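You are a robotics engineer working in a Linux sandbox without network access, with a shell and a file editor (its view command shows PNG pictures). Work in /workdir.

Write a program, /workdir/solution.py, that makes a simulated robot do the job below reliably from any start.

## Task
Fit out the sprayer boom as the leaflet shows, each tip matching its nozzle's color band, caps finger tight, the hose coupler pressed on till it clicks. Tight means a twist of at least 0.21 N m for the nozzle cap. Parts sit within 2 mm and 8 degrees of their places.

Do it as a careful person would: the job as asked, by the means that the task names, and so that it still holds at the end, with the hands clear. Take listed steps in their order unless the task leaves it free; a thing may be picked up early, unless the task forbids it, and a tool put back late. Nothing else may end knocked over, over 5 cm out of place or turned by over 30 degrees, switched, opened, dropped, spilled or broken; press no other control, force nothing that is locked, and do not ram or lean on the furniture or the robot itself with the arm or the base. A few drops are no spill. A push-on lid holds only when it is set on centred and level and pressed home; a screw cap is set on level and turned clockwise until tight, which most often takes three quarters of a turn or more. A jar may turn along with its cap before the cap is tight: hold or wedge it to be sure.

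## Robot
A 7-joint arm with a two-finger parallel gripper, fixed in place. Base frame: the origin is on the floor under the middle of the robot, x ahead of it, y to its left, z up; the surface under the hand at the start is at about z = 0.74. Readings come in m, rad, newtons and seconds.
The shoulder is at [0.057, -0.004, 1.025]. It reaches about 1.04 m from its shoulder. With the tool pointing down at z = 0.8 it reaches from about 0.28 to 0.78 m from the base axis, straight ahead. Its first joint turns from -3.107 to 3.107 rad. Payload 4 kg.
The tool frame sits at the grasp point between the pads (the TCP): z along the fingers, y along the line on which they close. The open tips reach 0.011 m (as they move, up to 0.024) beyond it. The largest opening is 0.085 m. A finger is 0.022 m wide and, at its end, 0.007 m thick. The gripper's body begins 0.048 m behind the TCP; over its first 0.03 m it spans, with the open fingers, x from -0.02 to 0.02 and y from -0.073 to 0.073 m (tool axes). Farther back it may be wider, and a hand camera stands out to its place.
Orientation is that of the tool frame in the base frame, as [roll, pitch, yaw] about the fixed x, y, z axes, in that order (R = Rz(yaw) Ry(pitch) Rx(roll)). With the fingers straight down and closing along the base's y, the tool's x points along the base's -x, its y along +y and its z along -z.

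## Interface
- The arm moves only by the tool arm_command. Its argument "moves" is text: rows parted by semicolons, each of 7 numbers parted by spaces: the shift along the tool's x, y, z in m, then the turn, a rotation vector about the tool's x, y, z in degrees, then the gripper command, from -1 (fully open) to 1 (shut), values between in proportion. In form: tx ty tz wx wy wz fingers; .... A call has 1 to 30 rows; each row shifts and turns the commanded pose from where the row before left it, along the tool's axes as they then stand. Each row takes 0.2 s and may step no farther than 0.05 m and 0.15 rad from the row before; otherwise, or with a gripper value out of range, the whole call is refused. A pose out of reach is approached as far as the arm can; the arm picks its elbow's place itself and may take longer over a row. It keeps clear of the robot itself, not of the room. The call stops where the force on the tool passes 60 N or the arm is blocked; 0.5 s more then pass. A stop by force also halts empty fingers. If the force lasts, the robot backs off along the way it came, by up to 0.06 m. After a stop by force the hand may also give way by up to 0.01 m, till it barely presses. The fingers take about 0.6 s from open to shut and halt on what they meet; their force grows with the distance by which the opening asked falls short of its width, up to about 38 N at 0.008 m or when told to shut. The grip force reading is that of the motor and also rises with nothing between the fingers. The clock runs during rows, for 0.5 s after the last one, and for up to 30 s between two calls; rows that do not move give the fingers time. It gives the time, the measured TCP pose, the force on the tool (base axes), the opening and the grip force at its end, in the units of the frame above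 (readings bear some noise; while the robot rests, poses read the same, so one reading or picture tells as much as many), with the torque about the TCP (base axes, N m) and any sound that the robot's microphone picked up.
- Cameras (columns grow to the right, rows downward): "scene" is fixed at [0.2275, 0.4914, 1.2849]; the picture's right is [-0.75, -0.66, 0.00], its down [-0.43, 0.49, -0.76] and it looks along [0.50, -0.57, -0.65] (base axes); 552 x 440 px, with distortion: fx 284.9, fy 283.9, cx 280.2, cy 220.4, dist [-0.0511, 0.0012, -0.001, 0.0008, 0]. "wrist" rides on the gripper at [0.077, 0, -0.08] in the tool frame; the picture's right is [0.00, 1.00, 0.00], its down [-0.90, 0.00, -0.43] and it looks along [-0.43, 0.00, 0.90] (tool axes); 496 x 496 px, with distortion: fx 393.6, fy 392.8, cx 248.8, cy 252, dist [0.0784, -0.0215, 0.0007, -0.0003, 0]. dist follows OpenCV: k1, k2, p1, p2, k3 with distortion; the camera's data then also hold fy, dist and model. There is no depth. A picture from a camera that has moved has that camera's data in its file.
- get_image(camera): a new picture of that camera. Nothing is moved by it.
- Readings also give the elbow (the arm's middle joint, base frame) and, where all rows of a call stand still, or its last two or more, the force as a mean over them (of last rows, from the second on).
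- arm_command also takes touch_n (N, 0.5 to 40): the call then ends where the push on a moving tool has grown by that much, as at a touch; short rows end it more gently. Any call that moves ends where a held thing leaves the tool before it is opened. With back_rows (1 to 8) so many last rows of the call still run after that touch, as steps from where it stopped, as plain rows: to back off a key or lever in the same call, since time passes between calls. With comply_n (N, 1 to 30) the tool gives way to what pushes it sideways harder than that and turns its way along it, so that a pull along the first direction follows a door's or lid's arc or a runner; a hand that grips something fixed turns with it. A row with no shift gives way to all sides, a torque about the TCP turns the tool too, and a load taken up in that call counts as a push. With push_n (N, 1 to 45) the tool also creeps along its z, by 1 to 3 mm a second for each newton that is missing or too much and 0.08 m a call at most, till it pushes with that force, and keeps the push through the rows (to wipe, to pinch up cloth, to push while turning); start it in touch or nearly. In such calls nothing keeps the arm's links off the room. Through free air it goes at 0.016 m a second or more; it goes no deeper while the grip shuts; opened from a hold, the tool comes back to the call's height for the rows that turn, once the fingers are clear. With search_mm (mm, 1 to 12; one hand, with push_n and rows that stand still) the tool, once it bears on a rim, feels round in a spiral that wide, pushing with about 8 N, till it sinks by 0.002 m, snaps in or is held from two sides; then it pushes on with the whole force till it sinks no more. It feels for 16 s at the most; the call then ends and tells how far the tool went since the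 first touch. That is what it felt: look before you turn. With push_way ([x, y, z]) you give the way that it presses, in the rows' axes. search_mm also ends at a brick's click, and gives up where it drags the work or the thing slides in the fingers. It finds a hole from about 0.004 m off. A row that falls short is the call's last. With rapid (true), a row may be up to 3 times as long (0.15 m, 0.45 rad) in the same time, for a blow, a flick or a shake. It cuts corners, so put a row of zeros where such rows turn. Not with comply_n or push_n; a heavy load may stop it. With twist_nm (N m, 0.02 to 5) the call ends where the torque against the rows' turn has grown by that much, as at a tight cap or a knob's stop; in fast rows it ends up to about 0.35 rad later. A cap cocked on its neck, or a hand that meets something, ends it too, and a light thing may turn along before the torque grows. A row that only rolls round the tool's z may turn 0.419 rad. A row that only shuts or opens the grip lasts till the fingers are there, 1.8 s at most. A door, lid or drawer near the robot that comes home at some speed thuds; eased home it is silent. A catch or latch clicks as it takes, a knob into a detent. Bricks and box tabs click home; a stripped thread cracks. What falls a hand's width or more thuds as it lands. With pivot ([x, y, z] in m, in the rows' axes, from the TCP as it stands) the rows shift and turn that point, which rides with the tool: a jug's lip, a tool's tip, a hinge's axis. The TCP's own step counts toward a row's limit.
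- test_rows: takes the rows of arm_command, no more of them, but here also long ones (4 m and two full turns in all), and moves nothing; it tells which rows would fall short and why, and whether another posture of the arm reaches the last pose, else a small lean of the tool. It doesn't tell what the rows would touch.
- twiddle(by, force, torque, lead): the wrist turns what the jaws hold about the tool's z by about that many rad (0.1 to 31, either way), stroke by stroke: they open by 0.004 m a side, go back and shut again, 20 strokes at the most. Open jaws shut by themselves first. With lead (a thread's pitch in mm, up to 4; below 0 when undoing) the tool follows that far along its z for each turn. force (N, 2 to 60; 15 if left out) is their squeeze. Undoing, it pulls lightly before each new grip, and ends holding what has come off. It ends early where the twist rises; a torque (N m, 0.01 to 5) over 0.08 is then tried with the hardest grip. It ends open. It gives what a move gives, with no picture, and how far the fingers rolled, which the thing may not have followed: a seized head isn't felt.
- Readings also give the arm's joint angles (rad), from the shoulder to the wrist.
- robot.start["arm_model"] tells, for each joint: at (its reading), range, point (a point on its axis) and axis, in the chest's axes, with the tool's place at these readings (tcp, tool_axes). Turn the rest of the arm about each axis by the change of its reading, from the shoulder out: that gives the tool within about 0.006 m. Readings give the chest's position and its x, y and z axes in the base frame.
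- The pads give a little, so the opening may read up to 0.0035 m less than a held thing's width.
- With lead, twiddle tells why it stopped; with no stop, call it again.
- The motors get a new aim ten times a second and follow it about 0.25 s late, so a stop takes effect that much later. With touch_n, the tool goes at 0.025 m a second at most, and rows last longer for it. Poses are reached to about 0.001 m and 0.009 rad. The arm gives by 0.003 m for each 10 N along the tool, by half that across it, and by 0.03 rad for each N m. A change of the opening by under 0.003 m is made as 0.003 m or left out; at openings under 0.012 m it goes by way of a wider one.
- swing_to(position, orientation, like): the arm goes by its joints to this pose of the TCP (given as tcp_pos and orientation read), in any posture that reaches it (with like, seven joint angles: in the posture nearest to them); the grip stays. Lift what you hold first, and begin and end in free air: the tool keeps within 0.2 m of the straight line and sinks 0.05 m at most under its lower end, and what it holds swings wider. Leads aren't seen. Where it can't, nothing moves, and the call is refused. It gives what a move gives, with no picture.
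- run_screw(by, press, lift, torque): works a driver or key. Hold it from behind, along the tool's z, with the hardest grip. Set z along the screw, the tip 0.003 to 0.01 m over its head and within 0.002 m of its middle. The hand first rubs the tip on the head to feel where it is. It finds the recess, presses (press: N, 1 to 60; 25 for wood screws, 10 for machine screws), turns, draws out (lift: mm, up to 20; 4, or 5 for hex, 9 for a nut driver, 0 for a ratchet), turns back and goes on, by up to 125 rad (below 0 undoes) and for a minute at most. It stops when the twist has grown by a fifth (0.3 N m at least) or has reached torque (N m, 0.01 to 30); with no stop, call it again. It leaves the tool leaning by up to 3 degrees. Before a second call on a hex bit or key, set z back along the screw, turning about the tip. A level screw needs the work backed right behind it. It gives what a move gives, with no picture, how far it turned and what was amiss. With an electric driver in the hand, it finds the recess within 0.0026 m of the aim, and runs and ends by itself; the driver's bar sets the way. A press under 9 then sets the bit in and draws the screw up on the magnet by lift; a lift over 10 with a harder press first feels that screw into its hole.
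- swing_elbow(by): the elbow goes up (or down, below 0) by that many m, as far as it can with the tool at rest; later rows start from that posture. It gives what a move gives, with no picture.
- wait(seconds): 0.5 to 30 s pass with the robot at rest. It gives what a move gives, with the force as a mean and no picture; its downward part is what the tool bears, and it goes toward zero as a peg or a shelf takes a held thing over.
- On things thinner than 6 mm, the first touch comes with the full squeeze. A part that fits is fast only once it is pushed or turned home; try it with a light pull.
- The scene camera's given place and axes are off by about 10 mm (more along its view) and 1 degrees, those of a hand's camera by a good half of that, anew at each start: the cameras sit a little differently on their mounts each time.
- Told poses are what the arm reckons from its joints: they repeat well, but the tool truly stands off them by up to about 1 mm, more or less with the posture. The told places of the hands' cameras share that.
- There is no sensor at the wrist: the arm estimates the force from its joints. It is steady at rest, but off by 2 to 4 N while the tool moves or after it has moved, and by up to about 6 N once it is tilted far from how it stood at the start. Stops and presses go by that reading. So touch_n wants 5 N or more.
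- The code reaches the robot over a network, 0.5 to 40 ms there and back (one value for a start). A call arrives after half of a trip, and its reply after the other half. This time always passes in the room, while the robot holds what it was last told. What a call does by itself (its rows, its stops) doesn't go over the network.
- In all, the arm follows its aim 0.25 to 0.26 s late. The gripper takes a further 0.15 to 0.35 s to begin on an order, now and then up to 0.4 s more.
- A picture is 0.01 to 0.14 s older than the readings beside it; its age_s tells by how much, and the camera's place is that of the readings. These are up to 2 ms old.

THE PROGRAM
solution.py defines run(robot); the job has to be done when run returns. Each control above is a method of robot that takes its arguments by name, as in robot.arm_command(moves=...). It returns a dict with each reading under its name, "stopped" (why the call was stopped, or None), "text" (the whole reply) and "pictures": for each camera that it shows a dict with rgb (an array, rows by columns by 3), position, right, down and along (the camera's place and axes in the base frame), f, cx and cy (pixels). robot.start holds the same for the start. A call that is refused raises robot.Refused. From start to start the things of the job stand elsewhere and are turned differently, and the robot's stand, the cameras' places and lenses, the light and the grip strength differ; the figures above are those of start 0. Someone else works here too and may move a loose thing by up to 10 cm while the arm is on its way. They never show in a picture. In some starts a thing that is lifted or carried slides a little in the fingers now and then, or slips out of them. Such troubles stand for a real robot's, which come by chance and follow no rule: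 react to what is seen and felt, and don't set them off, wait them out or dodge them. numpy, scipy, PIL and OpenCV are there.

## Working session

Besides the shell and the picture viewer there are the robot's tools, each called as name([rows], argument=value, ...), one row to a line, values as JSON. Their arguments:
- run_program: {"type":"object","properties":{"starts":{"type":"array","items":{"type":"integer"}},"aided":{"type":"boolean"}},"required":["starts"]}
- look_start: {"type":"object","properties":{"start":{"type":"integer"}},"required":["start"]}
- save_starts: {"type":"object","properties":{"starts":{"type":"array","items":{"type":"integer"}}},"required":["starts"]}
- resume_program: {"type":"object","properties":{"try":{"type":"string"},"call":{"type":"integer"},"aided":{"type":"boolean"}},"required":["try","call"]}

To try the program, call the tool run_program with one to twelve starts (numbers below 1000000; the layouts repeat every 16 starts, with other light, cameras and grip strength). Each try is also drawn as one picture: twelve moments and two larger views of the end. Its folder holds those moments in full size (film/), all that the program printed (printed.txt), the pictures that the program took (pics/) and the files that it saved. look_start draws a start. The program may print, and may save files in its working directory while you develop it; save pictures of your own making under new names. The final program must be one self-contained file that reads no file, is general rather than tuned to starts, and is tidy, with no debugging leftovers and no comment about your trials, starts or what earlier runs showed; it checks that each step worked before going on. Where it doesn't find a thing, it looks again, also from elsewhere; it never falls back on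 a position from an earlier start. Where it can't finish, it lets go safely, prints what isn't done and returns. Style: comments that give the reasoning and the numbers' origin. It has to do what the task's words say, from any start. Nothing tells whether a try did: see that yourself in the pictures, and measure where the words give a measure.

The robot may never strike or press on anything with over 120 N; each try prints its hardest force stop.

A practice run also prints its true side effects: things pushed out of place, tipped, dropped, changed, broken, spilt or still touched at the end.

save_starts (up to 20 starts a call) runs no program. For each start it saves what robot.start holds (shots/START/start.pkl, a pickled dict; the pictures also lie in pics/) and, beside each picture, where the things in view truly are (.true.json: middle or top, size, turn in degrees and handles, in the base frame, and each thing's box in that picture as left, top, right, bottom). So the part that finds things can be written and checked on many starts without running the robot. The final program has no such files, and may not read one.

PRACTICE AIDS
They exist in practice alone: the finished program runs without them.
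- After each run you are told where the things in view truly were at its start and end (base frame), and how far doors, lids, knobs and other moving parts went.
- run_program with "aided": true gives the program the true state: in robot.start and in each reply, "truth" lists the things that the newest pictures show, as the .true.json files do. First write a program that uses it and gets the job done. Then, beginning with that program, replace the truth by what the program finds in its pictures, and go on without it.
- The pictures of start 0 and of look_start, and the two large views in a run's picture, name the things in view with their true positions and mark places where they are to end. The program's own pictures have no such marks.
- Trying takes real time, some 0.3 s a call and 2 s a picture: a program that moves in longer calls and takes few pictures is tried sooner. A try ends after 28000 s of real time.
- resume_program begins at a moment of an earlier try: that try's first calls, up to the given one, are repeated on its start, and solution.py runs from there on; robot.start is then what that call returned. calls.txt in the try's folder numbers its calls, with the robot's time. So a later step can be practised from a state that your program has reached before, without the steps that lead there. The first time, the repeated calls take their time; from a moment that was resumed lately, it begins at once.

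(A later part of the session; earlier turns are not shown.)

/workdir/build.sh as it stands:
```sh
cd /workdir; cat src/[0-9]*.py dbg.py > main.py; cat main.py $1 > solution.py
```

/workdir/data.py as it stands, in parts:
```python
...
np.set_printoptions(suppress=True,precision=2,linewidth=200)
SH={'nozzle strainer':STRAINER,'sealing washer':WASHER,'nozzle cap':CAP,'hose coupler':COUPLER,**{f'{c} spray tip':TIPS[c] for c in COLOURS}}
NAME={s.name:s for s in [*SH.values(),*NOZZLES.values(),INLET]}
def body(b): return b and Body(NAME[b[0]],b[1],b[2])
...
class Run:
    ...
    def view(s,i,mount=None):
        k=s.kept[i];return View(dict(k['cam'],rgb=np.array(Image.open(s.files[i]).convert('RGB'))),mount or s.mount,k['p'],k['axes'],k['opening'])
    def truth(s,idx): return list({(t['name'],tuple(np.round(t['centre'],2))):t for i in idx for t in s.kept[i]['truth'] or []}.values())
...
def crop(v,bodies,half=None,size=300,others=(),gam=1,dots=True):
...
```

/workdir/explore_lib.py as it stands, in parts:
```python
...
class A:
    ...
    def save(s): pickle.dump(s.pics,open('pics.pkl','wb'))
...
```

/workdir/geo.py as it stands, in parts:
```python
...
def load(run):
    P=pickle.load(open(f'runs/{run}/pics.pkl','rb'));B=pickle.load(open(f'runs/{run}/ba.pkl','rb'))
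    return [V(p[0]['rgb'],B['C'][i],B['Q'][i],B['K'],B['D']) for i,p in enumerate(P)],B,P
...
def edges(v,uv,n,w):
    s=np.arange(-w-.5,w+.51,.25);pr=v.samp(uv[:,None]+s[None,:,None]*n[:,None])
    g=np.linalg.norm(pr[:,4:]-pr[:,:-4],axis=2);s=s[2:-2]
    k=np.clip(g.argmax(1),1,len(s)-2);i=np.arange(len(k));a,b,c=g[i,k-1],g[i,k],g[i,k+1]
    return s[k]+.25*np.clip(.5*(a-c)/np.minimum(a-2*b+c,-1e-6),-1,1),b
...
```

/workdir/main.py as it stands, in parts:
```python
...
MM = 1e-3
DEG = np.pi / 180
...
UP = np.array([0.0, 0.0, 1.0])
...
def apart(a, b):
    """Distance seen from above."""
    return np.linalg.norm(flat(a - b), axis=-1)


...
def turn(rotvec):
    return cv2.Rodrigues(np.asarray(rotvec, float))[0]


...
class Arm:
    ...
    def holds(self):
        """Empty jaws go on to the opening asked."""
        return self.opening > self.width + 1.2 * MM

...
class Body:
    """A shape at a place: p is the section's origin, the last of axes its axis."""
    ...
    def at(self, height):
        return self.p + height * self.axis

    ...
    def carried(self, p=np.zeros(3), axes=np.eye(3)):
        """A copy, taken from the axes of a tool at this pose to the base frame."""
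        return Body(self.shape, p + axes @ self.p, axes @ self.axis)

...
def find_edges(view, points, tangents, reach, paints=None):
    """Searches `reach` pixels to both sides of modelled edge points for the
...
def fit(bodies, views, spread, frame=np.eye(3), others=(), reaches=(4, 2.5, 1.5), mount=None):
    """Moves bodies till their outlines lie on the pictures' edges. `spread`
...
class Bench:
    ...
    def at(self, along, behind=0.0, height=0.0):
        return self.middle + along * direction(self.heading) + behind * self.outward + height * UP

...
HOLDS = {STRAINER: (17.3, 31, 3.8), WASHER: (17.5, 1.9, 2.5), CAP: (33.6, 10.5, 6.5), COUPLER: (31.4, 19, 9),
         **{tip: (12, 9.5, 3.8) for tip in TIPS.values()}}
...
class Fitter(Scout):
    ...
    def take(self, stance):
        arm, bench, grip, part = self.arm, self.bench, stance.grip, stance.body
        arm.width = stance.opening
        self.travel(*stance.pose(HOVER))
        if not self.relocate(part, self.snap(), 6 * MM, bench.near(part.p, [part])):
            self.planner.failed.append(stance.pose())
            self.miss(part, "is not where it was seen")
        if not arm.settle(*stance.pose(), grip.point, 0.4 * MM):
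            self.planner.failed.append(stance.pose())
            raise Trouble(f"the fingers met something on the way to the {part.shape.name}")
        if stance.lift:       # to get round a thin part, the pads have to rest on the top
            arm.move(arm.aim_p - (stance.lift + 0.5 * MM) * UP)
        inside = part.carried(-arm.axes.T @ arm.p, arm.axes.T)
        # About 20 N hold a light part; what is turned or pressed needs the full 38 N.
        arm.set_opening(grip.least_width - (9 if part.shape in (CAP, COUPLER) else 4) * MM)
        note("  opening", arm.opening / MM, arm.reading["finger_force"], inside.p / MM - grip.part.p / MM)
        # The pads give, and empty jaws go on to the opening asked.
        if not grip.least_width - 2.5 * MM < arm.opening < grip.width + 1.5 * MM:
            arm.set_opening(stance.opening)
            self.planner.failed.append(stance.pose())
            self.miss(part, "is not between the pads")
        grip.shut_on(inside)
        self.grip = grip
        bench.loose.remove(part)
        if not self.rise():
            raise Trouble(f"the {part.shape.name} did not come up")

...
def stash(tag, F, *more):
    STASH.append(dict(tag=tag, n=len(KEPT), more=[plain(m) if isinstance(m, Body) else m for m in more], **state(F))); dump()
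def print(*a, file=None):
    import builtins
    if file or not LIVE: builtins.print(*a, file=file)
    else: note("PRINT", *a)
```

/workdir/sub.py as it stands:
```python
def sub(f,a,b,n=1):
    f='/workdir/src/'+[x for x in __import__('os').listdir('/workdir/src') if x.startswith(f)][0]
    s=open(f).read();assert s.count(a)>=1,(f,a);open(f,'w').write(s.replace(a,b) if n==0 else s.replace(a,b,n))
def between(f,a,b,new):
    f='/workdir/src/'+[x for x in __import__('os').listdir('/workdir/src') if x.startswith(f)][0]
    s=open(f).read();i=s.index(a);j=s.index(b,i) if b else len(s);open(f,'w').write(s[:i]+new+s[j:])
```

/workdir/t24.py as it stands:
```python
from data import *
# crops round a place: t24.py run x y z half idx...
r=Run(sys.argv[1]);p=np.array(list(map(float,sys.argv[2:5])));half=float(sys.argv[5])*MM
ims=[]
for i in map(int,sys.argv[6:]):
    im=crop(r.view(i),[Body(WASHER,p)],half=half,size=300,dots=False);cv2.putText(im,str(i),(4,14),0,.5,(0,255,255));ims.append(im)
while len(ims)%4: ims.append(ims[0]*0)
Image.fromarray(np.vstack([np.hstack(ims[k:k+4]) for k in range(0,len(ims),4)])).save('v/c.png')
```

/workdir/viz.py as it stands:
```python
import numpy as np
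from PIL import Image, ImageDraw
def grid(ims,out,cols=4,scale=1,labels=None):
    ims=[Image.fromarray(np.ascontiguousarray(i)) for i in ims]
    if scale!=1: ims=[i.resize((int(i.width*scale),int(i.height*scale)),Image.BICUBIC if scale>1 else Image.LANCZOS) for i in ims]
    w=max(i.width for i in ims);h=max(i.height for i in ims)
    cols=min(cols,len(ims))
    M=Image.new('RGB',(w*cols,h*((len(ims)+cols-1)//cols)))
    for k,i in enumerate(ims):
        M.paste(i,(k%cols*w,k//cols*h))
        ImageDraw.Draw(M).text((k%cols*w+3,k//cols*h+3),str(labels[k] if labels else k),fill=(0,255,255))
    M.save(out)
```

```bash
cd /workdir && cat > t25.py <<'EOF'
from data import *
n=0;Y=[]
for d in sorted(os.listdir('runs')):
    if d<sys.argv[1] or not os.path.exists(f'runs/{d}/kept.pkl'): continue
    try: kept,_=pickle.load(open(f'runs/{d}/kept.pkl','rb'))
    except Exception: continue
    for i,k in enumerate(kept[:-1]):
        if k.get('held') and k['held'][0]==sys.argv[2] and k['truth'] and not kept[i+1].get('held'):
            w=[t for t in k['truth'] if sys.argv[2].split()[-1] in t['name'] and t['centre'][2]>.84]
            if not w: continue
            c=np.array(w[0]['centre']);n+=1
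            near=lambda ks,name,r=.03:[t for q in ks for t in q['truth'] or [] if name in t['name'] and apart(np.array(t['centre']),c)<r]
            a=near(kept[i+1:i+4],sys.argv[2].split()[-1]);s0=near([k],'strainer');s1=near(kept[i+1:i+4],'strainer')
            dy=a and int((a[0]['yaw']-w[0]['yaw']+180)%360-180);ds=s0 and s1 and int((s1[0]['yaw']-s0[0]['yaw']+180)%360-180)
            if not a or a[0]['centre'][2]!=.824 or a[0]['tilt']>2: print(d,i,c,w[0]['tilt'],w[0]['yaw'],a and (a[0]['centre'],a[0]['tilt'],dy),s1 and (s1[0]['centre'],ds))
            else: Y.append((dy,ds))
print(n,' '.join(f'{a}/{b}' for a,b in Y).replace('/[]',''))
EOF
python t25.py 020 washer
```

```text
026_start12 25 [ 0.39 -0.59  0.88] 3 159.0 ([0.394, -0.589, 0.829], 47, 122) ([0.389, -0.59, 0.806], 3)
026_start13 67 [0.69 0.1  0.88] 180 -71.0 ([0.69, 0.1, 0.824], 180, 3) ([0.69, 0.1, 0.806], 0)
026_start14 46 [0.69 0.1  0.88] 3 -37.0 ([0.691, 0.1, 0.826], 16, -3) ([0.689, 0.1, 0.806], 0)
027_start13 60 [0.69 0.29 0.88] 2 -117.0 ([0.693, 0.292, 0.828], 35, 12) ([0.689, 0.29, 0.806], -1)
034_start29 25 [0.69 0.29 0.88] 2 -116.0 [] ([0.69, 0.291, 0.806], -2)
039_start113 22 [ 0.44 -0.69  0.89] 2 161.0 ([0.44, -0.69, 0.822], 0, 2) []
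039_start129 22 [ 0.44 -0.69  0.89] 2 161.0 [] []
039_start145 22 [ 0.44 -0.69  0.89] 1 161.0 [] []
039_start145 26 [ 0.25 -0.69  0.88] 1 149.0 [] []
039_start161 26 [ 0.25 -0.69  0.88] 1 148.0 ([0.249, -0.69, 0.822], 0, 0) []
039_start17 24 [ 0.44 -0.69  0.89] 1 161.0 [] []
039_start17 26 [ 0.25 -0.69  0.89] 2 148.0 [] []
039_start177 25 [ 0.44 -0.69  0.89] 1 161.0 [] []
039_start177 29 [ 0.25 -0.69  0.88] 1 148.0 [] []
039_start193 22 [ 0.44 -0.69  0.89] 1 160.0 ([0.44, -0.69, 0.822], 0, 4) []
039_start193 24 [ 0.25 -0.69  0.88] 1 148.0 ([0.251, -0.69, 0.824], 25, 1) []
039_start33 24 [ 0.44 -0.69  0.89] 0 160.0 [] ([0.439, -0.69, 0.806], 0)
039_start33 26 [ 0.25 -0.69  0.88] 2 148.0 [] []
039_start49 22 [ 0.44 -0.69  0.89] 2 161.0 ([0.44, -0.69, 0.822], 0, 1) []
039_start81 22 [ 0.44 -0.69  0.89] 1 160.0 ([0.441, -0.691, 0.824], 40, 23) []
039_start81 24 [ 0.25 -0.69  0.88] 2 148.0 ([0.251, -0.69, 0.824], 26, -5) []
039_start97 26 [ 0.25 -0.69  0.88] 2 149.0 ([0.249, -0.69, 0.822], 0, 21) []
041_start209 39 [ 0.06 -0.69  0.88] 1 129.0 ([0.059, -0.69, 0.83], 90, 51) ([0.059, -0.69, 0.806], 0)
041_start214 66 [0.64 0.2  0.88] 1 -126.0 ([0.64, 0.2, 0.822], 0, -1) ([0.64, 0.2, 0.81], -5)
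041_start217 25 [0.59 0.39 0.88] 2 -104.0 ([0.584, 0.386, 0.83], 0, 17) ([0.59, 0.391, 0.806], 1)
117 0/0 -1/0 -2/0 -2/0 1/0 0/0 0/0 -1/0 1/0 1/0 0/0 0/6 3/0 2/0 3/0 2/0 2/0 -3/0 2/0 4/0 -3/0 -5/0 1/0 2/1 -2/0 3/0 0/0 4/1 3/0 -1/0 -1/0 3/0 2/1 3/0 3/0 3/0 -3/0 3/0 1/0 1/0 2/0 1/-1 -2/0 3/0 2/0 3/0 2/0 4/0 1/0 2/0 2/0 22/-3 3/0 4/0 4/0 -4/0 3/0 3/0 2/0 2/0 -2/0 2/-1 -1/0 1/0 2/0 0/0 -2/0 1/0 2/0 0/0 4/0 3/0 12/-1 3/0 2/0 1/0 -2/0 3/0 -3/0 -14/0 -1/0 -3/0 5/0 1/0 3/0 3/0 2/0 3/0 1/0 1/0 7/0 4/0
```

```bash
cd /workdir && sed -n '/the washer on the yellow/,/the blue tip/p' runs/041_start217/log.txt | grep -vE "None$|PRINT| 0\.[0-4][0-9][0-9] \[.*\]$XX" | grep -vE "^find.* 0\.[0-4]" | cut -c1-170 | head -80
```

```text
  relocate 47 washer 0.927 [-0.4209  0.0524  0.    ]
   settle 1 [-0.0897 -0.0776  0.2414]
  opening 17.200 17.800 [-0.115  -0.0052 -0.2411]
  STOP stopped in row 9: the held thing left the tool; the commanded pose is now the measured one  heard: thud stopped in row 9: the held thing left the tool; the command
TROUBLE a move ended early (stopped in row 9: the held thing left the tool; the commanded pose is now the measured one)
   settle 2 [-0.1373 -0.2522  0.1725]
   settle 2 [0.0153 0.2023 0.4248]
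TROUBLE nudged
   settle 2 [0.1141 0.1529 0.3725]
  fish 0.000
TROUBLE the washer is not on its seat
TROUBLE the washer is not where it was seen
the washer on the yellow nozzle cost 2.598 pitch -5 off -0.007 [0.4987 0.2599 0.7394] 1.076 0.365 lift 1.096
  relocate 71 washer 1.000 [-0.2812 -0.0741  0.    ]
   settle 3 [-0.1106  0.0398  0.0117]
  STOP stopped in row 2: the held thing left the tool; the commanded pose is now the measured one  stopped in row 2: the held thing left the tool; the commanded pose is n
  opening 14.800 5.800 [-0.2831  0.2525  0.4609]
TROUBLE the washer is not between the pads
  relocate 78 washer 0.544 [0.4944 0.0027 0.    ]
TROUBLE the washer is not where it was seen
the washer on the yellow nozzle cost 4.032 pitch -5 off -0.007 [0.4981 0.2594 0.7394] 2.510 0.365 lift 1.096
  relocate 85 washer 1.000 [-0.2532 -0.0996  0.    ]
   settle 1 [0.3534 0.0759 0.1392]
  opening 14.800 6.700 [0.0417 0.0715 0.6632]
TROUBLE the washer is not between the pads
the washer on the yellow nozzle cost 4.633 pitch 0 off -0.009 [0.4984 0.2598 0.7394] 2.795 0.267 lift 0.800
  relocate 92 washer 0.945 [-0.4746 -0.161   0.    ]
   settle 2 [ 0.1716 -0.0116  0.1228]
  opening 14.800 8.000 [-0.1736  0.1133  0.3584]
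TROUBLE the washer is not between the pads
  relocate 99 washer 0.696 [ 0.0636 -0.1358  0.    ]
   settle 2 [-0.1158 -0.1483  0.5713]
  opening 14.800 5.900 [-0.0495 -0.4655  0.0292]
TROUBLE the washer is not between the pads
  relocate 106 washer 0.553 [ 0.0564 -0.4963  0.    ]
   settle 1 [0.0838 0.0579 0.2712]
  opening 15.200 6.200 [-0.1306  0.0292  0.4439]
  held 0.559 [ 0.1008 -0.1862 -0.    ]
  relocate 107 yellow nozzle 0.818 [0.0495 0.039  0.    ]
   settle 3 [ 0.0999 -0.0258 -0.4425]
  set True [ 0.0051 -0.0742  1.0422] [-0.7 -1.2  1.1]
  sits 108 1 0.822 [-0.0285 -0.1768  0.    ]
```

```bash
cd /workdir && cat src/37_fit.py; sed -n '75,140p' src/35_solids.py
```

```text
# ----------------------------------------------------------------- fitting

FAINTEST_EDGE = 8         # grey levels a pixel; the grain makes up to about 6


def find_edges(view, points, tangents, reach, paints=None):
    """Searches `reach` pixels to both sides of modelled edge points for the
    real edge. Returns its pixels, the normals and its contrast. Where a point
    has a paint, the likeness to it has to fall along the normal; white and
    steel may be lighter or darker than what lies behind them."""
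    pixels = view.project(points)
    along = unit(view.project(points + 0.1 * MM * tangents) - pixels)
    normals = np.stack([along[:, 1], -along[:, 0]], axis=1)
    steps = np.arange(-reach - 2, reach + 2.1, 0.25)
    lines = pixels[:, None] + steps[:, None] * normals[:, None]
    colours = view.sample(lines, how=cv2.INTER_CUBIC)
    steps = steps[8:-8]
    slope = np.linalg.norm(colours[:, 10:-6] - colours[:, 6:-10], axis=2)
    contrast = slope.copy()
    for paint in set(() if paints is None else paints) - {"white", "steel"}:
        like = view.sample(lines[paints == paint], view.likeness(paint))
        contrast[paints == paint] *= np.clip((like[:, :-16] - like[:, 16:]) / 0.3, 0, 1)
    contrast[:, 1:-1] *= (slope[:, 1:-1] >= slope[:, :-2]) & (slope[:, 1:-1] > slope[:, 2:])
    best = 1 + (np.sqrt(contrast) * np.exp(-0.5 * (steps / reach) ** 2))[:, 1:-1].argmax(axis=1)
    rows = np.arange(len(best))
    before, peak, after = (slope[rows, best + k] for k in (-1, 0, 1))
    between = np.clip(0.5 * (before - after) / np.minimum(before - 2 * peak + after, -1e-6), -1, 1)
    return pixels + (steps[best] + 0.25 * between)[:, None] * normals, normals, contrast[rows, best]


def fit(bodies, views, spread, frame=np.eye(3), others=(), reaches=(4, 2.5, 1.5), mount=None):
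    """Moves bodies till their outlines lie on the pictures' edges. `spread`
    tells how far they may be off: mm along, then degrees about the axes of
    `frame`. With `mount`, the hand's camera is corrected too, by these bodies
    and the pads. Returns the share of outline points that found an edge."""
    spread = np.array(spread) * np.repeat([MM, DEG], 3)
    movers = [(body, body.p, body.axes, body.middle - body.p) for body in bodies]
    scales = np.array([spread] * len(bodies) + [np.repeat([6 * MM, 0.6 * DEG], 3)] * bool(mount))
    told = mount and (mount.place, mount.axes)

    def gaps(change, edges):
        steps = scales.copy()
        steps[scales > 0] *= change
        for (body, p, axes, half), step in zip(movers, steps):
            tilt = turn(frame @ step[3:])
            body.p, body.axes = p + frame @ step[:3] + half - tilt @ half, tilt @ axes
        if mount:
            mount.place, mount.axes = told[0] + steps[-1, :3], turn(steps[-1, 3:]) @ told[1]
        return np.concatenate([
            np.where(contrast > FAINTEST_EDGE, ((view.project(body.p + points @ body.axes.T) - pixels) * normals).sum(axis=1), 9)
            for view, body, points, pixels, normals, contrast in edges])

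    def misfit(change, edges, reach):
        # Wrong edges count little (Cauchy's loss); the spread acts as a spring.
        gap = gaps(change, edges) / (reach / 3)
        return np.concatenate([np.sign(gap) * np.sqrt(np.log1p(gap * gap)), change])

    change = np.zeros((scales > 0).sum())
    for reach in reaches:
        edges = []
        for view in views:
            outlines = [(view, *pad_outline(view.opening), None)] if mount else []
            for body in bodies:
                outline = body.outline(view.eye, others)
                seen = view.sees(body.p + outline[0] @ body.axes.T)
                outlines += [(body, *(values[seen] for values in outline))] * int(seen.any())
            edges += [(view, body, points, *find_edges(view, body.p + points @ body.axes.T, tangents @ body.axes.T, reach, paints))
                      for body, points, tangents, paints in outlines]
        if not edges:
            return 0.0
        change = least_squares(misfit, change, args=(edges, reach), x_scale="jac", ftol=1e-4, max_nfev=20).x
    return (abs(gaps(change, edges)) < 1).mean()


def seek(body, views, span, step=1.2 * MM, heights=(0,), frame=np.eye(3), others=()):
    """Shifts a body, up to `span` along the first two axes of `frame` and by one
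    of `heights` along the third, to where its paints end best along its
    outline. Returns that score, from 0 to 1."""
    rows = [np.arange(-int(half / step), int(half / step) + 1) * step for half in np.broadcast_to(span, 2)]
    shifts = np.array(list(itertools.product(*rows, heights))) @ frame.T
    # Ten imagined misses keep a place where little is seen from winning.
    score, count = np.zeros(len(shifts)), np.full(len(shifts), 10.0)
    for view in views:
        points, tangents, paints = (values[::2] for values in body.outline(view.eye, others))
        points = body.p + points @ body.axes.T
        aside = step * unit(np.cross(tangents @ body.axes.T, points - view.eye))
        outward = view.project(points + aside) - view.project(points)
        pixels = view.project(points + shifts[:, None])
        seen = view.shows(pixels)
        for paint in set(paints):
            inner, outer = ((pixels + side * outward)[:, paints == paint] for side in (-1, 1))
            if paint in ("white", "steel"):
                fall = abs(np.log((view.sample(inner) + 10) / (view.sample(outer) + 10))).max(axis=2)
            else:
                fall = view.sample(inner, view.likeness(paint)) - view.sample(outer, view.likeness(paint))
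            score += (np.tanh(2.5 * np.maximum(fall, 0)) * seen[:, paints == paint]).sum(axis=1)
        count += seen.sum(axis=1)
    if score.any():
        body.p = body.p + shifts[(score / count).argmax()]
    return (score / count).max()


def painted(body, views, others=()):
    """How well, from 0 to 1, the views show the body's paints inside its outline."""
    likes = {}
    for view in views:
        across = turn(swing(UP, unit(body.p - view.eye)))
        centre = body.at(body.shape.section[:, 1].min() / 2 + body.shape.height / 2)
        points = centre + table_grid(np.zeros(3), (30 * MM, 30 * MM), 1.5 * MM, 0).reshape(-1, 3) @ across.T
        share, paints = body.hit(view.eye, points)
        if body.shape is STRAINER and body.lying:
            # On edge its collar takes the colour of the wood, while the mesh shows plain grey.
            paints = np.where(paints == "steel", "grey", "")
        met = paints != ""
        points, paints = view.eye + share[met, None] * (points[met] - view.eye), paints[met]
        seen = view.sees(points)
        for other in others:
            seen &= ~other.hides(view.eye, points)
        for paint in set(paints[seen]) - {"steel"}:
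            likes.setdefault(paint, []).extend(view.sample(view.project(points[seen & (paints == paint)]), view.likeness(paint)) > 0.3)
    # Blur and gloss take up to a quarter of a face; tiny faces tell nothing.
    least = max(0.15 * sum(len(like) for like in likes.values()), 25)
    return min([ramp(np.mean(like), 0, 0.75) for like in likes.values() if len(like) > least], default=0.0)
        return self.p[2] + (self.shape.section @ [-np.hypot(*self.axis[:2]), self.axis[2]]).min()

    def carried(self, p=np.zeros(3), axes=np.eye(3)):
        """A copy, taken from the axes of a tool at this pose to the base frame."""
        return Body(self.shape, p + axes @ self.p, axes @ self.axis)

    def hit(self, eye, points):
        """Where lines of sight first meet the body, as a share of the way to
        the points (infinite for a miss), and the paint there."""
        origin, rays = (eye - self.p) @ self.axes, (points - eye) @ self.axes + 1e-9
        (r, z), (dr, dz) = self.shape.section[:-1].T, np.diff(self.shape.section, axis=0).T
        # A share s along a face's section is met at t0 + s * dt; the radii
        # of ray and face agree at the roots of a quadratic in s.
        t0, dt = (z - origin[2]) / rays[:, 2:], dz / rays[:, 2:]
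        x, y = origin[0] + t0 * rays[:, :1], origin[1] + t0 * rays[:, 1:2]
        dx, dy = dt * rays[:, :1], dt * rays[:, 1:2]
        a, b, c = dx * dx + dy * dy - dr * dr, x * dx + y * dy - r * dr, x * x + y * y - r * r
        with np.errstate(invalid="ignore", divide="ignore"):
            s = (np.multiply.outer([-1, 1], np.sqrt(b * b - a * c)) - b) / a
        t = np.where((s >= 0) & (s <= 1), t0 + s * dt, np.inf).min(axis=0)
        first = t.min(axis=1)
        return first, self.shape.paints[np.where(np.isfinite(first), t.argmin(axis=1), -1)]

    def hides(self, eye, points):
        return (1 - self.hit(eye, points)[0]) * np.linalg.norm(points - eye, axis=1) > 0.7 * MM

    def outline(self, eye, others=()):
        """The visible borders of its paints in body axes: points, tangents and
        the paint that ends there."""
        origin = (eye - self.p) @ self.axes
        section = self.shape.section
        points, tangents = [], []
        for r, z in np.unique(section[section[:, 0] > 0], axis=0):
            angles = np.linspace(0, 2 * np.pi, int(r / MM * 4), endpoint=False)
            ring = np.c_[np.cos(angles), np.sin(angles), 0 * angles]
            points.append(r * ring + z * UP)
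            tangents.append(np.cross(UP, ring))
        for (r, z), (dr, dz) in zip(section, np.diff(section, axis=0)):
            # Sight grazes a cone where it is tangent to the cone's circle at the eye's height.
            cosine = (r + (origin[2] - z) * dr / dz) / np.hypot(*origin[:2]) if dz > 0 else 1
            for side in (-1, 1) if abs(cosine) < 1 else ():
                out = direction(bearing(origin) + side * np.arccos(cosine))
                count = int(dz / (1.5 * MM)) + 1
                s = (np.arange(count)[:, None] + 0.5) / count
                points.append((r + s * dr) * out + (z + s * dz) * UP)
                tangents.append(np.tile(unit(dr * out + dz * UP), (count, 1)))
        points, tangents = np.concatenate(points), np.concatenate(tangents)
        world = self.p + points @ self.axes.T
        aside = 0.15 * MM * unit(np.cross(tangents @ self.axes.T, world - eye))
        inner, outer = (self.hit(eye, world + side * aside)[1] for side in (-1, 1))
        seen = inner != outer
        for body in (self, *others):
            seen &= ~body.hides(eye, world)
        # Between two paints the more telling one is watched.
        rank = {"": 0, "steel": 1, "white": 2, "black": 3}
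        flip = np.array([rank.get(a, 4) < rank.get(b, 4) for a, b in zip(inner, outer)])
        tangents[flip] *= -1
        return points[seen], tangents[seen], np.where(flip, outer, inner)[seen]
```

```bash
cd /workdir && for d in runs/038*; do grep -hE "^REL|NOHOLD" $d/log.txt | awk '{printf "%s/%s ", substr($3,1,4),int($4)}' | cut -c1-500; echo; done; python - <<'EOF'
from data import *
r=Run('041_start217')
for i in (71,85,92,99,106): print(i,r.files[i],r.kept[i]['p'],r.kept[i]['opening'])
print(r.stash[-1]['bench']['middle']*1000, r.stash[-1]['bench']['rack'])
print(r.truth([106]))
EOF
sed -n '325,345p' runs/041_start217/calls.txt | tr '\n' ';'; python t24.py 041_start217 .499 .26 .741 45 71 78 85 92 99 106
```

```text
17.2/12 14.8/4 14.8/4 15.2/4 14.8/4 14.8/4 14.8/4 14.4/5 14.8/4 14.8/5 14.8/4 14.4/4 14.8/4 14.8/4 14.8/5 14.8/4 14.8/4 14.8/5 14.8/4 14.8/4 14.8/3 14.8/4 14.8/4 14.8/4 14.8/4 14.8/4 14.8/5 14.4/5 14.8/4 14.4/5 14.8/5 14.8/4 14.8/4 13.6/0 14.8/4 14.8/4 /0 14.8/4 14.8/5 15.2/3 14.8/5 14.8/4 14.8/4 14.8/5 14.8/4 /0 17.2/14 15.2/6 15.6/7 15.6/5 15.2/6 15.6/5 15.2/6 15.6/6 15.2/7 15.2/6 15.2/6 15.6/5 15.2/6 15.6/7 15.6/7 15.6/7 15.6/5 15.6/6 15.2/6 15.6/6 15.2/6 15.2/8 15.6/6 15.6/6 15.6/5 15.6/7 15

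17.1/19 /0 17.1/19 15.3/8 15.3/7 15.3/8 /0 15.3/6 15.3/8 15.3/9 /0 15.3/7 15.3/7 15.3/8 15.3/8 15.3/8 15.3/8 15.3/8 15.3/8 15.3/7 15.3/8 15.3/9 /0 17.1/18 15.3/10 15.3/10 15.3/10 15.3/9 15.3/11 15.3/9 15.6/9 15.3/10 15.3/9 15.6/8 15.6/8 15.3/11 15.3/10 15.3/9 15.3/10 15.3/11 14.7/5 /0 

17.3/15 15.2/4 13.1/0 /0 14.7/4 /0 15.2/4 /0 14.7/4 /0 17.3/15 15.6/7 15.6/6 15.2/6 15.2/8 15.6/6 15.6/7 15.6/7 15.6/7 15.6/6 15.6/6 17.3/15 15.6/10 15.6/9 

17.2/16 15.1/5 14.7/6 /0 17.2/16 15.1/7 15.1/9 15.1/8 15.1/8 15.1/8 15.1/9 15.5/9 15.1/8 15.5/7 15.1/9 15.1/8 15.1/9 15.1/8 15.1/8 15.1/8 15.5/8 

71 runs/041_start217/pics/398_wrist.png [0.5  0.26 0.81] 0.03
85 runs/041_start217/pics/443_wrist.png [0.5  0.26 0.81] 0.0296
92 runs/041_start217/pics/467_wrist.png [0.51 0.26 0.81] 0.03
99 runs/041_start217/pics/491_wrist.png [0.5  0.25 0.81] 0.03
106 runs/041_start217/pics/516_wrist.png [0.51 0.26 0.81] 0.0292
[589.99 199.81 739.42] (array([0.46, 0.38, 0.76]), np.float64(1.6231562043547265))
[{'name': 'red spray tip', 'centre': [0.59, 0.39, 0.834], 'size': [0.018, 0.018, 0.016], 'yaw': -117.0, 'tilt': 0, 'foot_top_z': [0.826, 0.842]}, {'name': 'nozzle strainer', 'centre': [0.59, 0.391, 0.806], 'size': [0.017, 0.017, 0.032], 'yaw': -64.0, 'tilt': 0, 'foot_top_z': [0.79, 0.822]}, {'name': 'yellow spray tip', 'centre': [0.525, 0.353, 0.748], 'size': [0.018, 0.018, 0.016], 'yaw': 170.0, 'tilt': 0, 'foot_top_z': [0.74, 0.756]}, {'name': 'sealing washer', 'centre': [0.498, 0.259, 0.742], 'size': [0.018, 0.018, 0.004], 'yaw': -96.0, 'tilt': 0, 'foot_top_z': [0.74, 0.744]}, {'name': 'blue spray tip', 'centre': [0.659, 0.232, 0.748], 'size': [0.018, 0.018, 0.016], 'yaw': -44.0, 'tilt': 0, 'foot_top_z': [0.74, 0.756]}, {'name': 'nozzle cap', 'centre': [0.59, 0.39, 0.824], 'size': [0.033, 0.033, 0.016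], 'yaw': -99.0, 'tilt': 0, 'foot_top_z': [0.816, 0.832]}, {'name': 'nozzle cap', 'centre': [0.458, 0.001, 0.748], 'size': [0.033, 0.033, 0.016], 'yaw': -31.0, 'tilt': 0, 'foot_top_z': [0.74, 0.756]}, {'name': 'nozzle cap', 'centre': [0.379, 0.002, 0.748], 'size': [0.033, 0.033, 0.016], 'yaw': 90.0, 'tilt': 0, 'foot_top_z': [0.74, 0.756]}, {'name': 'hose coupler', 'centre': [0.356, 0.317, 0.755], 'size': [0.031, 0.031, 0.05], 'yaw': -95.0, 'tilt': 90, 'foot_top_z': [0.74, 0.771]}, {'name': 'nozzle rack', 'centre': [0.464, 0.381, 0.756], 'size': [0.25, 0.048, 0.032], 'yaw': -89.0, 'tilt': 0, 'foot_top_z': [0.74, 0.772]}, {'name': 'leaflet', 'centre': [0.827, 0.112, 0.873], 'size': [0.42, 0.193, 0.265], 'yaw': -97.0, 'tilt': 0, 'foot_top_z': [0.74, 1.005]}]
325 710.1 s arm_command;326 711.2 s arm_command;327 711.2 s get_image;328 715.9 s arm_command;329 715.9 s get_image;330 720.7 s arm_command;331 720.7 s get_image;332 726.4 s arm_command;333 726.4 s get_image;334 727.4 s arm_command;335 729.1 s arm_command;336 735.6 s arm_command;337 737.7 s arm_command;338 737.7 s get_image;339 743.0 s arm_command;340 743.0 s get_image;341 748.4 s arm_command;342 748.4 s get_image;343 755.5 s arm_command;344 759.8 s arm_command;345 759.8 s get_image;
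```

View /workdir/v/c.png

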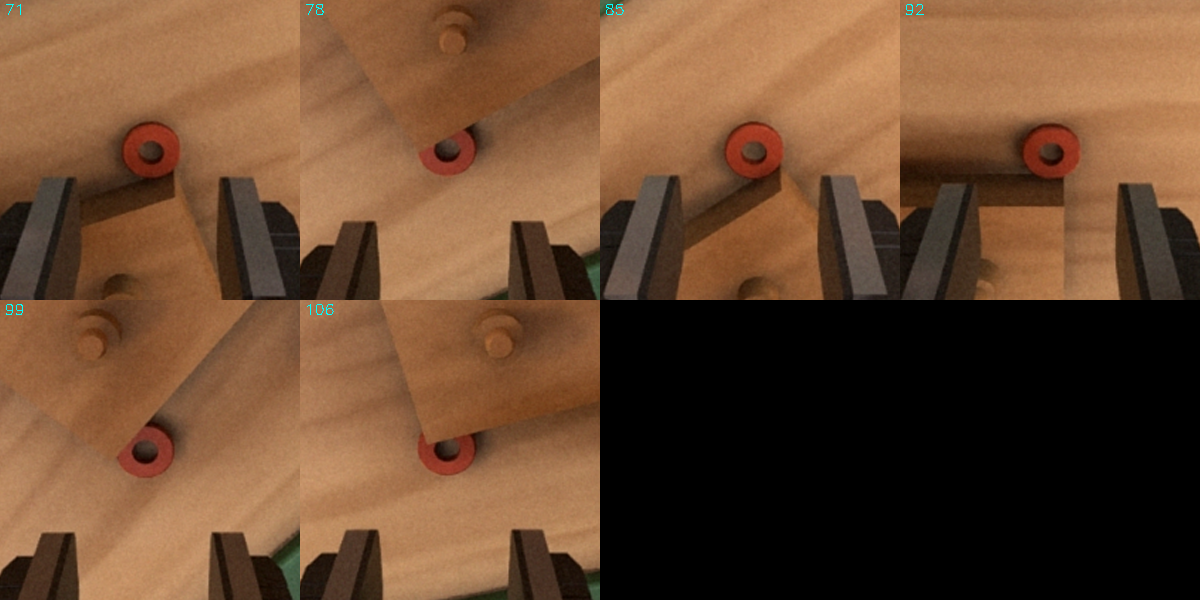

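```bash
cd /workdir && python - <<'EOF'
from data import *
ims=[]
for n,i in (('041_start217',45),('041_start217',107),('041_start209',39),('041_start209',78),('041_start209',54),('041_start217',25)):
    r=Run(n);k=r.kept[i];b=body(k['held']).carried(k['p'],k['axes'])
    im=crop(r.view(i),[b],half=18*MM,size=400,dots=False,gam=.7);cv2.putText(im,f"{n} {i} {k['opening']}",(4,14),0,.5,(0,255,255));ims.append(im)
    print([t for t in k['truth'] if 'washer' in t['name'] and t['centre'][2]>.85])
Image.fromarray(np.vstack([np.hstack(ims[:3]),np.hstack(ims[3:])])).save('v/c.png')
EOF
```

```text
[{'name': 'sealing washer', 'centre': [0.591, 0.01, 0.88], 'size': [0.018, 0.018, 0.004], 'yaw': -141.0, 'tilt': 2, 'foot_top_z': [0.877, 0.882]}]
[{'name': 'sealing washer', 'centre': [0.591, 0.2, 0.88], 'size': [0.018, 0.018, 0.004], 'yaw': 120.0, 'tilt': 0, 'foot_top_z': [0.878, 0.882]}]
[{'name': 'sealing washer', 'centre': [0.06, -0.69, 0.881], 'size': [0.018, 0.018, 0.004], 'yaw': 129.0, 'tilt': 1, 'foot_top_z': [0.879, 0.883]}]
[{'name': 'sealing washer', 'centre': [0.25, -0.69, 0.88], 'size': [0.018, 0.018, 0.004], 'yaw': 119.0, 'tilt': 0, 'foot_top_z': [0.878, 0.882]}]
[{'name': 'sealing washer', 'centre': [0.06, -0.69, 0.88], 'size': [0.018, 0.018, 0.004], 'yaw': 137.0, 'tilt': 1, 'foot_top_z': [0.877, 0.882]}]
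[{'name': 'sealing washer', 'centre': [0.591, 0.39, 0.881], 'size': [0.018, 0.018, 0.004], 'yaw': -104.0, 'tilt': 2, 'foot_top_z': [0.879, 0.884]}]
```

View /workdir/v/c.png

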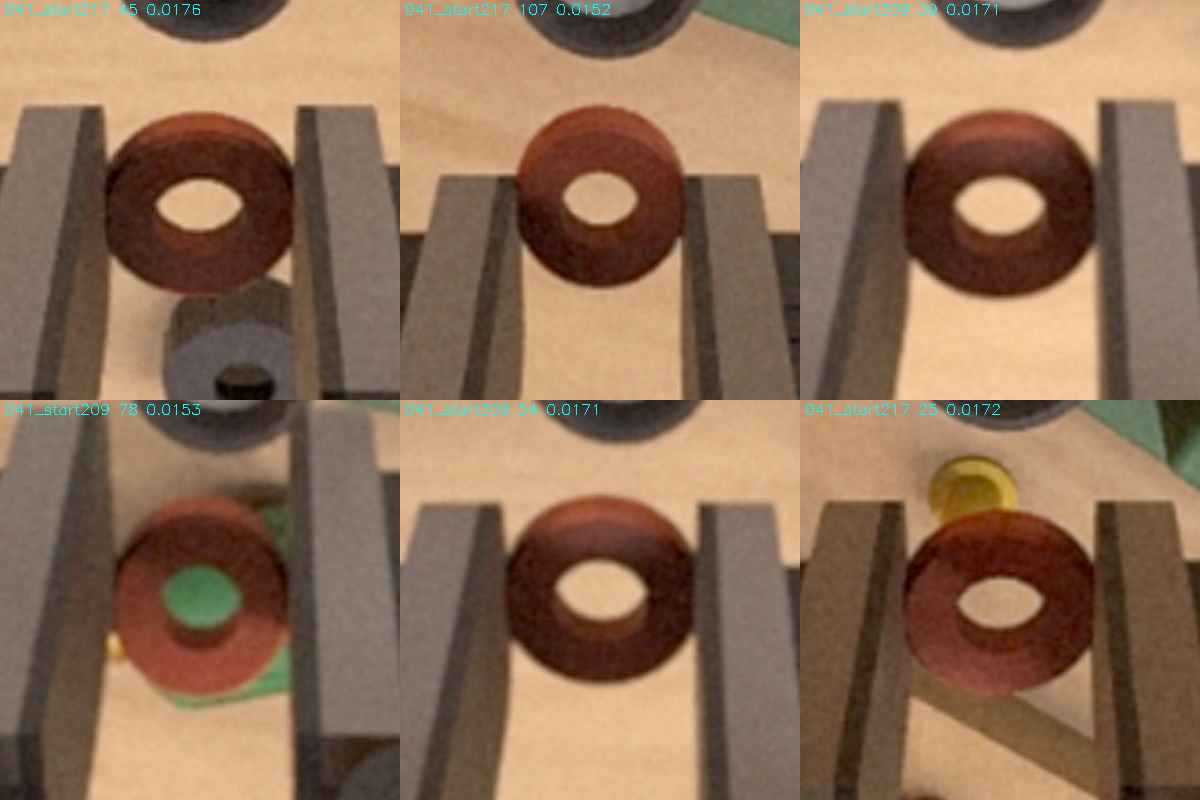

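```bash
cd /workdir && python - <<'EOF'
from sub import *
sub('20','''        """Empty jaws go on to the opening asked."""
        return self.opening > self.width + 1.2 * MM''','''        """Empty jaws go on to the opening asked, which reads true to 0.5 mm, and rest there."""
        return self.opening > self.width + 0.6 * MM and self.reading["finger_force"] > 2''')
sub('70','''        # The pads give, and empty jaws go on to the opening asked.
        if not grip.least_width - 2.5 * MM < arm.opening < grip.width + 1.5 * MM:''','''        # The pads give a little, and a loose washer squashes by 3 mm.
        if not (arm.holds() and grip.least_width - 3.5 * MM < arm.opening < grip.width + 1.5 * MM):''')
EOF
grep -A8 "the blue tip on" runs/041_start213/log.txt | grep -E "held|opening|blue tip on" | cut -c1-140; grep -h "  held" runs/041*/log.txt | awk '{printf "%s ", $2}' | tr ' ' '\n' | sort -n | head -30 | tr '\n' ' '; python - <<'EOF'
from data import *
ims=[]
r=Run('041_start213')
for i,k in enumerate(r.kept):
    if k['held'] and k['held'][0]=='blue tip':
        b=body(k['held']).carried(k['p'],k['axes'])
        im=crop(r.view(i),[b],half=18*MM,size=400,dots=len(ims)%2,gam=.7);cv2.putText(im,f"{i} {k['opening']}",(4,14),0,.5,(0,255,255));ims.append(im)
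        print([(t['centre'],t['tilt']) for t in k['truth'] if 'blue' in t['name'] and t['centre'][2]>.85])
Image.fromarray(np.vstack([np.hstack(ims[:3]),np.hstack(ims[3:6])])).save('v/c.png')
EOF
```

```text
the blue tip on the blue nozzle cost 0.000 pitch 0 off 0.000 [0.4546 0.1234 0.7396] 0.000 0.000 lift 0.000
  opening 11.800 18.100 [ 0.298   0.0482 -0.0994]
  held 0.281 [-0.2669  0.0457 -0.    ]
the blue tip on the blue nozzle cost 0.044 pitch 0 off 0.000 [ 0.5499 -0.1103  0.7396] 0.044 0.000 lift 0.000
  opening 12.200 18.400 [-0.3791  0.1304 -0.1996]
  held 0.312 [-0.1936 -0.0285  0.    ]
the blue tip on the blue nozzle cost 0.044 pitch 0 off 0.000 [ 0.5504 -0.1103  0.7396] 0.044 0.000 lift 0.000
  opening 11.800 19.000 [ 0.1196 -0.0891  0.2005]
  held 0.281 [-0.1141 -0.0179 -0.    ]
the blue tip on the blue nozzle cost 0.044 pitch 0 off 0.000 [ 0.5496 -0.1107  0.7396] 0.044 0.000 lift 0.000
  opening 11.800 19.500 [ 0.3567  0.1594 -0.3014]
  held 0.281 [-0.1167  0.1739  0.    ]
the blue tip on the blue nozzle cost 0.044 pitch 0 off 0.000 [ 0.5499 -0.11    0.7396] 0.044 0.000 lift 0.000
  opening 11.800 19.000 [-0.2816 -0.1165 -0.2985]
  held 0.250 [0.0203 0.1181 0.    ]
the blue tip on the blue nozzle cost 0.044 pitch 0 off 0.000 [ 0.5499 -0.1093  0.7396] 0.044 0.000 lift 0.000
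  opening 11.800 19.000 [-0.0193 -0.2416  0.0003]
  held 0.281 [-0.2325  0.1623 -0.    ]
0.250 0.281 0.281 0.281 0.281 0.312 0.451 0.452 0.463 0.471 0.489 0.519 0.528 0.537 0.537 0.559 0.561 0.574 0.582 0.582 0.582 0.585 0.585 0.585 0.585 0.590 0.590 0.590 0.596 0.600 [([0.69, -0.14, 0.884], 0)]
[([0.69, -0.141, 0.885], 0)]
[([0.69, -0.141, 0.884], 0)]
[([0.69, -0.14, 0.884], 0)]
[([0.69, -0.14, 0.884], 0)]
[([0.69, -0.14, 0.884], 0)]
```

View /workdir/v/c.png

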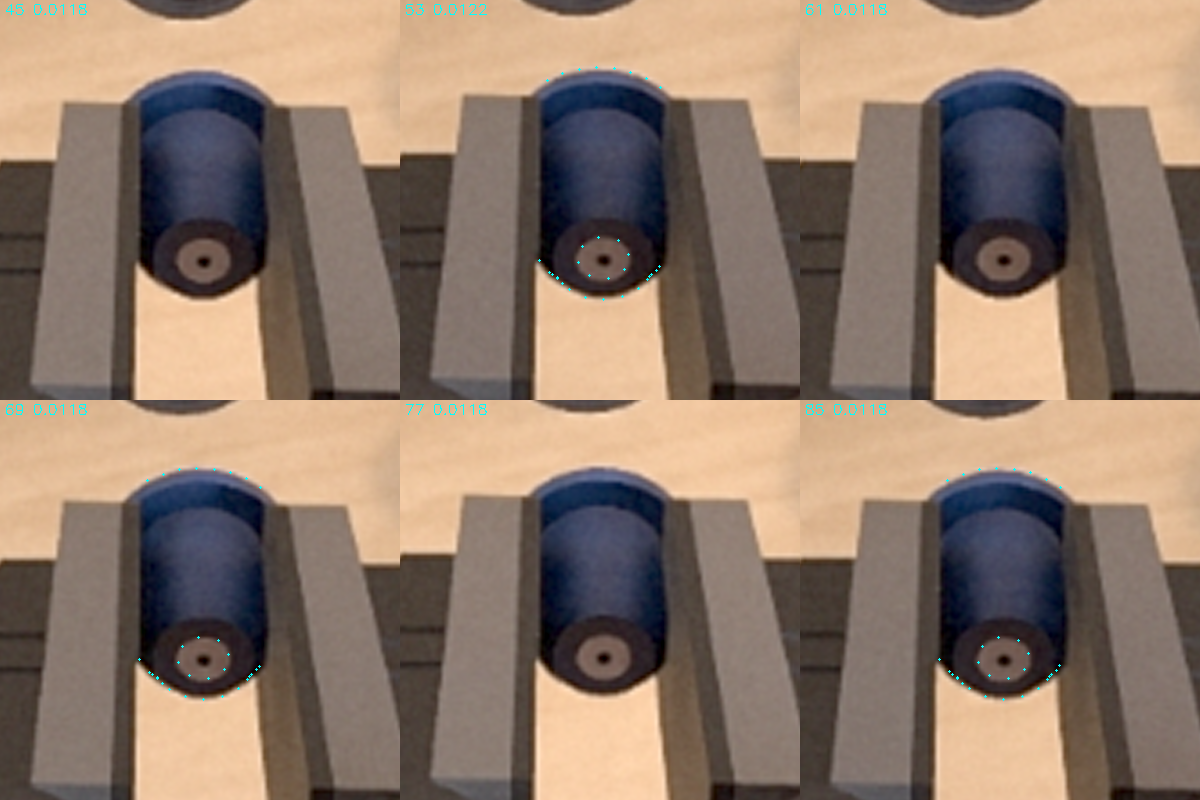

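```bash
cd /workdir && python - <<'EOF'
from sub import *
sub('37','reaches=(4, 2.5, 1.5), mount=None):','reaches=(4, 2.5, 1.5), mount=None, shaded=False):')
sub('37','''    and the pads. Returns the share of outline points that found an edge."""''','''    and the pads. If they are `shaded`, their colours are not asked for.
    Returns the share of outline points that found an edge."""''')
sub('37','''            edges += [(view, body, points, *find_edges(view, body.p + points @ body.axes.T, tangents @ body.axes.T, reach, paints))
                      for body, points, tangents, paints in outlines]''','''            for body, points, tangents, paints in outlines:
                edges.append((view, body, points, *find_edges(
                    view, body.p + points @ body.axes.T, tangents @ body.axes.T, reach, None if shaded else paints)))''')
EOF
sh build.sh; cat > t26.py <<'EOF'
from data import *
from multiprocessing import Pool
def one(n):
    r=Run(n);out=[];rng=np.random.default_rng(1)
    for i,k in enumerate(r.kept):
        if k['held'] and k['who'][0]=='set_on':
            v=r.view(i);row=[]
            for kind in range(4):
                b0=body(k['held']).carried(k['p'],k['axes']);s=rng.choice([-1,1])
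                if kind==1: b0.p=b0.p+s*2.5*MM*k['axes'][:,0]
                if kind==2: b0.p=b0.p+2.5*MM*UP
                if kind==3:
                    R=turn(k['axes'][:,1]*s*12*DEG);c=b0.at(HOLDS[b0.shape][1]*MM);b0=Body(b0.shape,c+R@(b0.p-c),R@b0.axis)
                for sh in (False,True):
                    b=b0.carried();q=fit([b],[v],[1,1,0,0,0,0],frame=k['axes'],shaded=sh);row.append(q*(np.linalg.norm(b.p-b0.p)<1.5*MM))
            out.append((k['held'][0].split()[-1],row))
    return out
if __name__=='__main__':
    R=sum(Pool(2).map(one,[d for d in sorted(os.listdir('runs')) if d[:3] in sys.argv[1:]]),[])
    for s in sorted({a for a,_ in R}):
        A=np.array([b for a,b in R if a==s]);print(s,len(A),'lowest',np.sort(A[:,0])[:4],np.sort(A[:,1])[:4]);print('   pass', (A[:,::2]>.36).mean(0),(A[:,1::2]>.36).mean(0),(A[:,1::2]>.45).mean(0))
EOF
OMP_NUM_THREADS=1 python t26.py 041
```

```text
cap 34 lowest [0.46 0.47 0.52 0.53] [0.56 0.57 0.57 0.59]
   pass [1.   0.03 0.68 0.88] [1.   0.32 1.   0.97] [1.   0.15 0.88 0.91]
coupler 11 lowest [0.45 0.49 0.58 0.59] [0.66 0.7  0.71 0.73]
   pass [1.   0.09 0.18 0.27] [1.   0.55 1.   0.82] [1.   0.36 0.55 0.45]
strainer 36 lowest [0.71 0.78 0.78 0.81] [0.71 0.78 0.78 0.81]
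   pass [1.   0.36 1.   1.  ] [1.   0.47 1.   1.  ] [1.   0.17 0.97 0.89]
tip 39 lowest [0.25 0.28 0.28 0.28] [0.71 0.79 0.88 0.89]
   pass [0.85 0.18 0.59 0.87] [1.   0.85 0.95 1.  ] [1.   0.64 0.95 1.  ]
washer 37 lowest [0.56 0.59 0.71 0.84] [0.59 0.65 0.76 0.86]
   pass [1.   0.   0.86 0.92] [1.   0.65 0.95 0.95] [1.   0.43 0.92 0.86]
```

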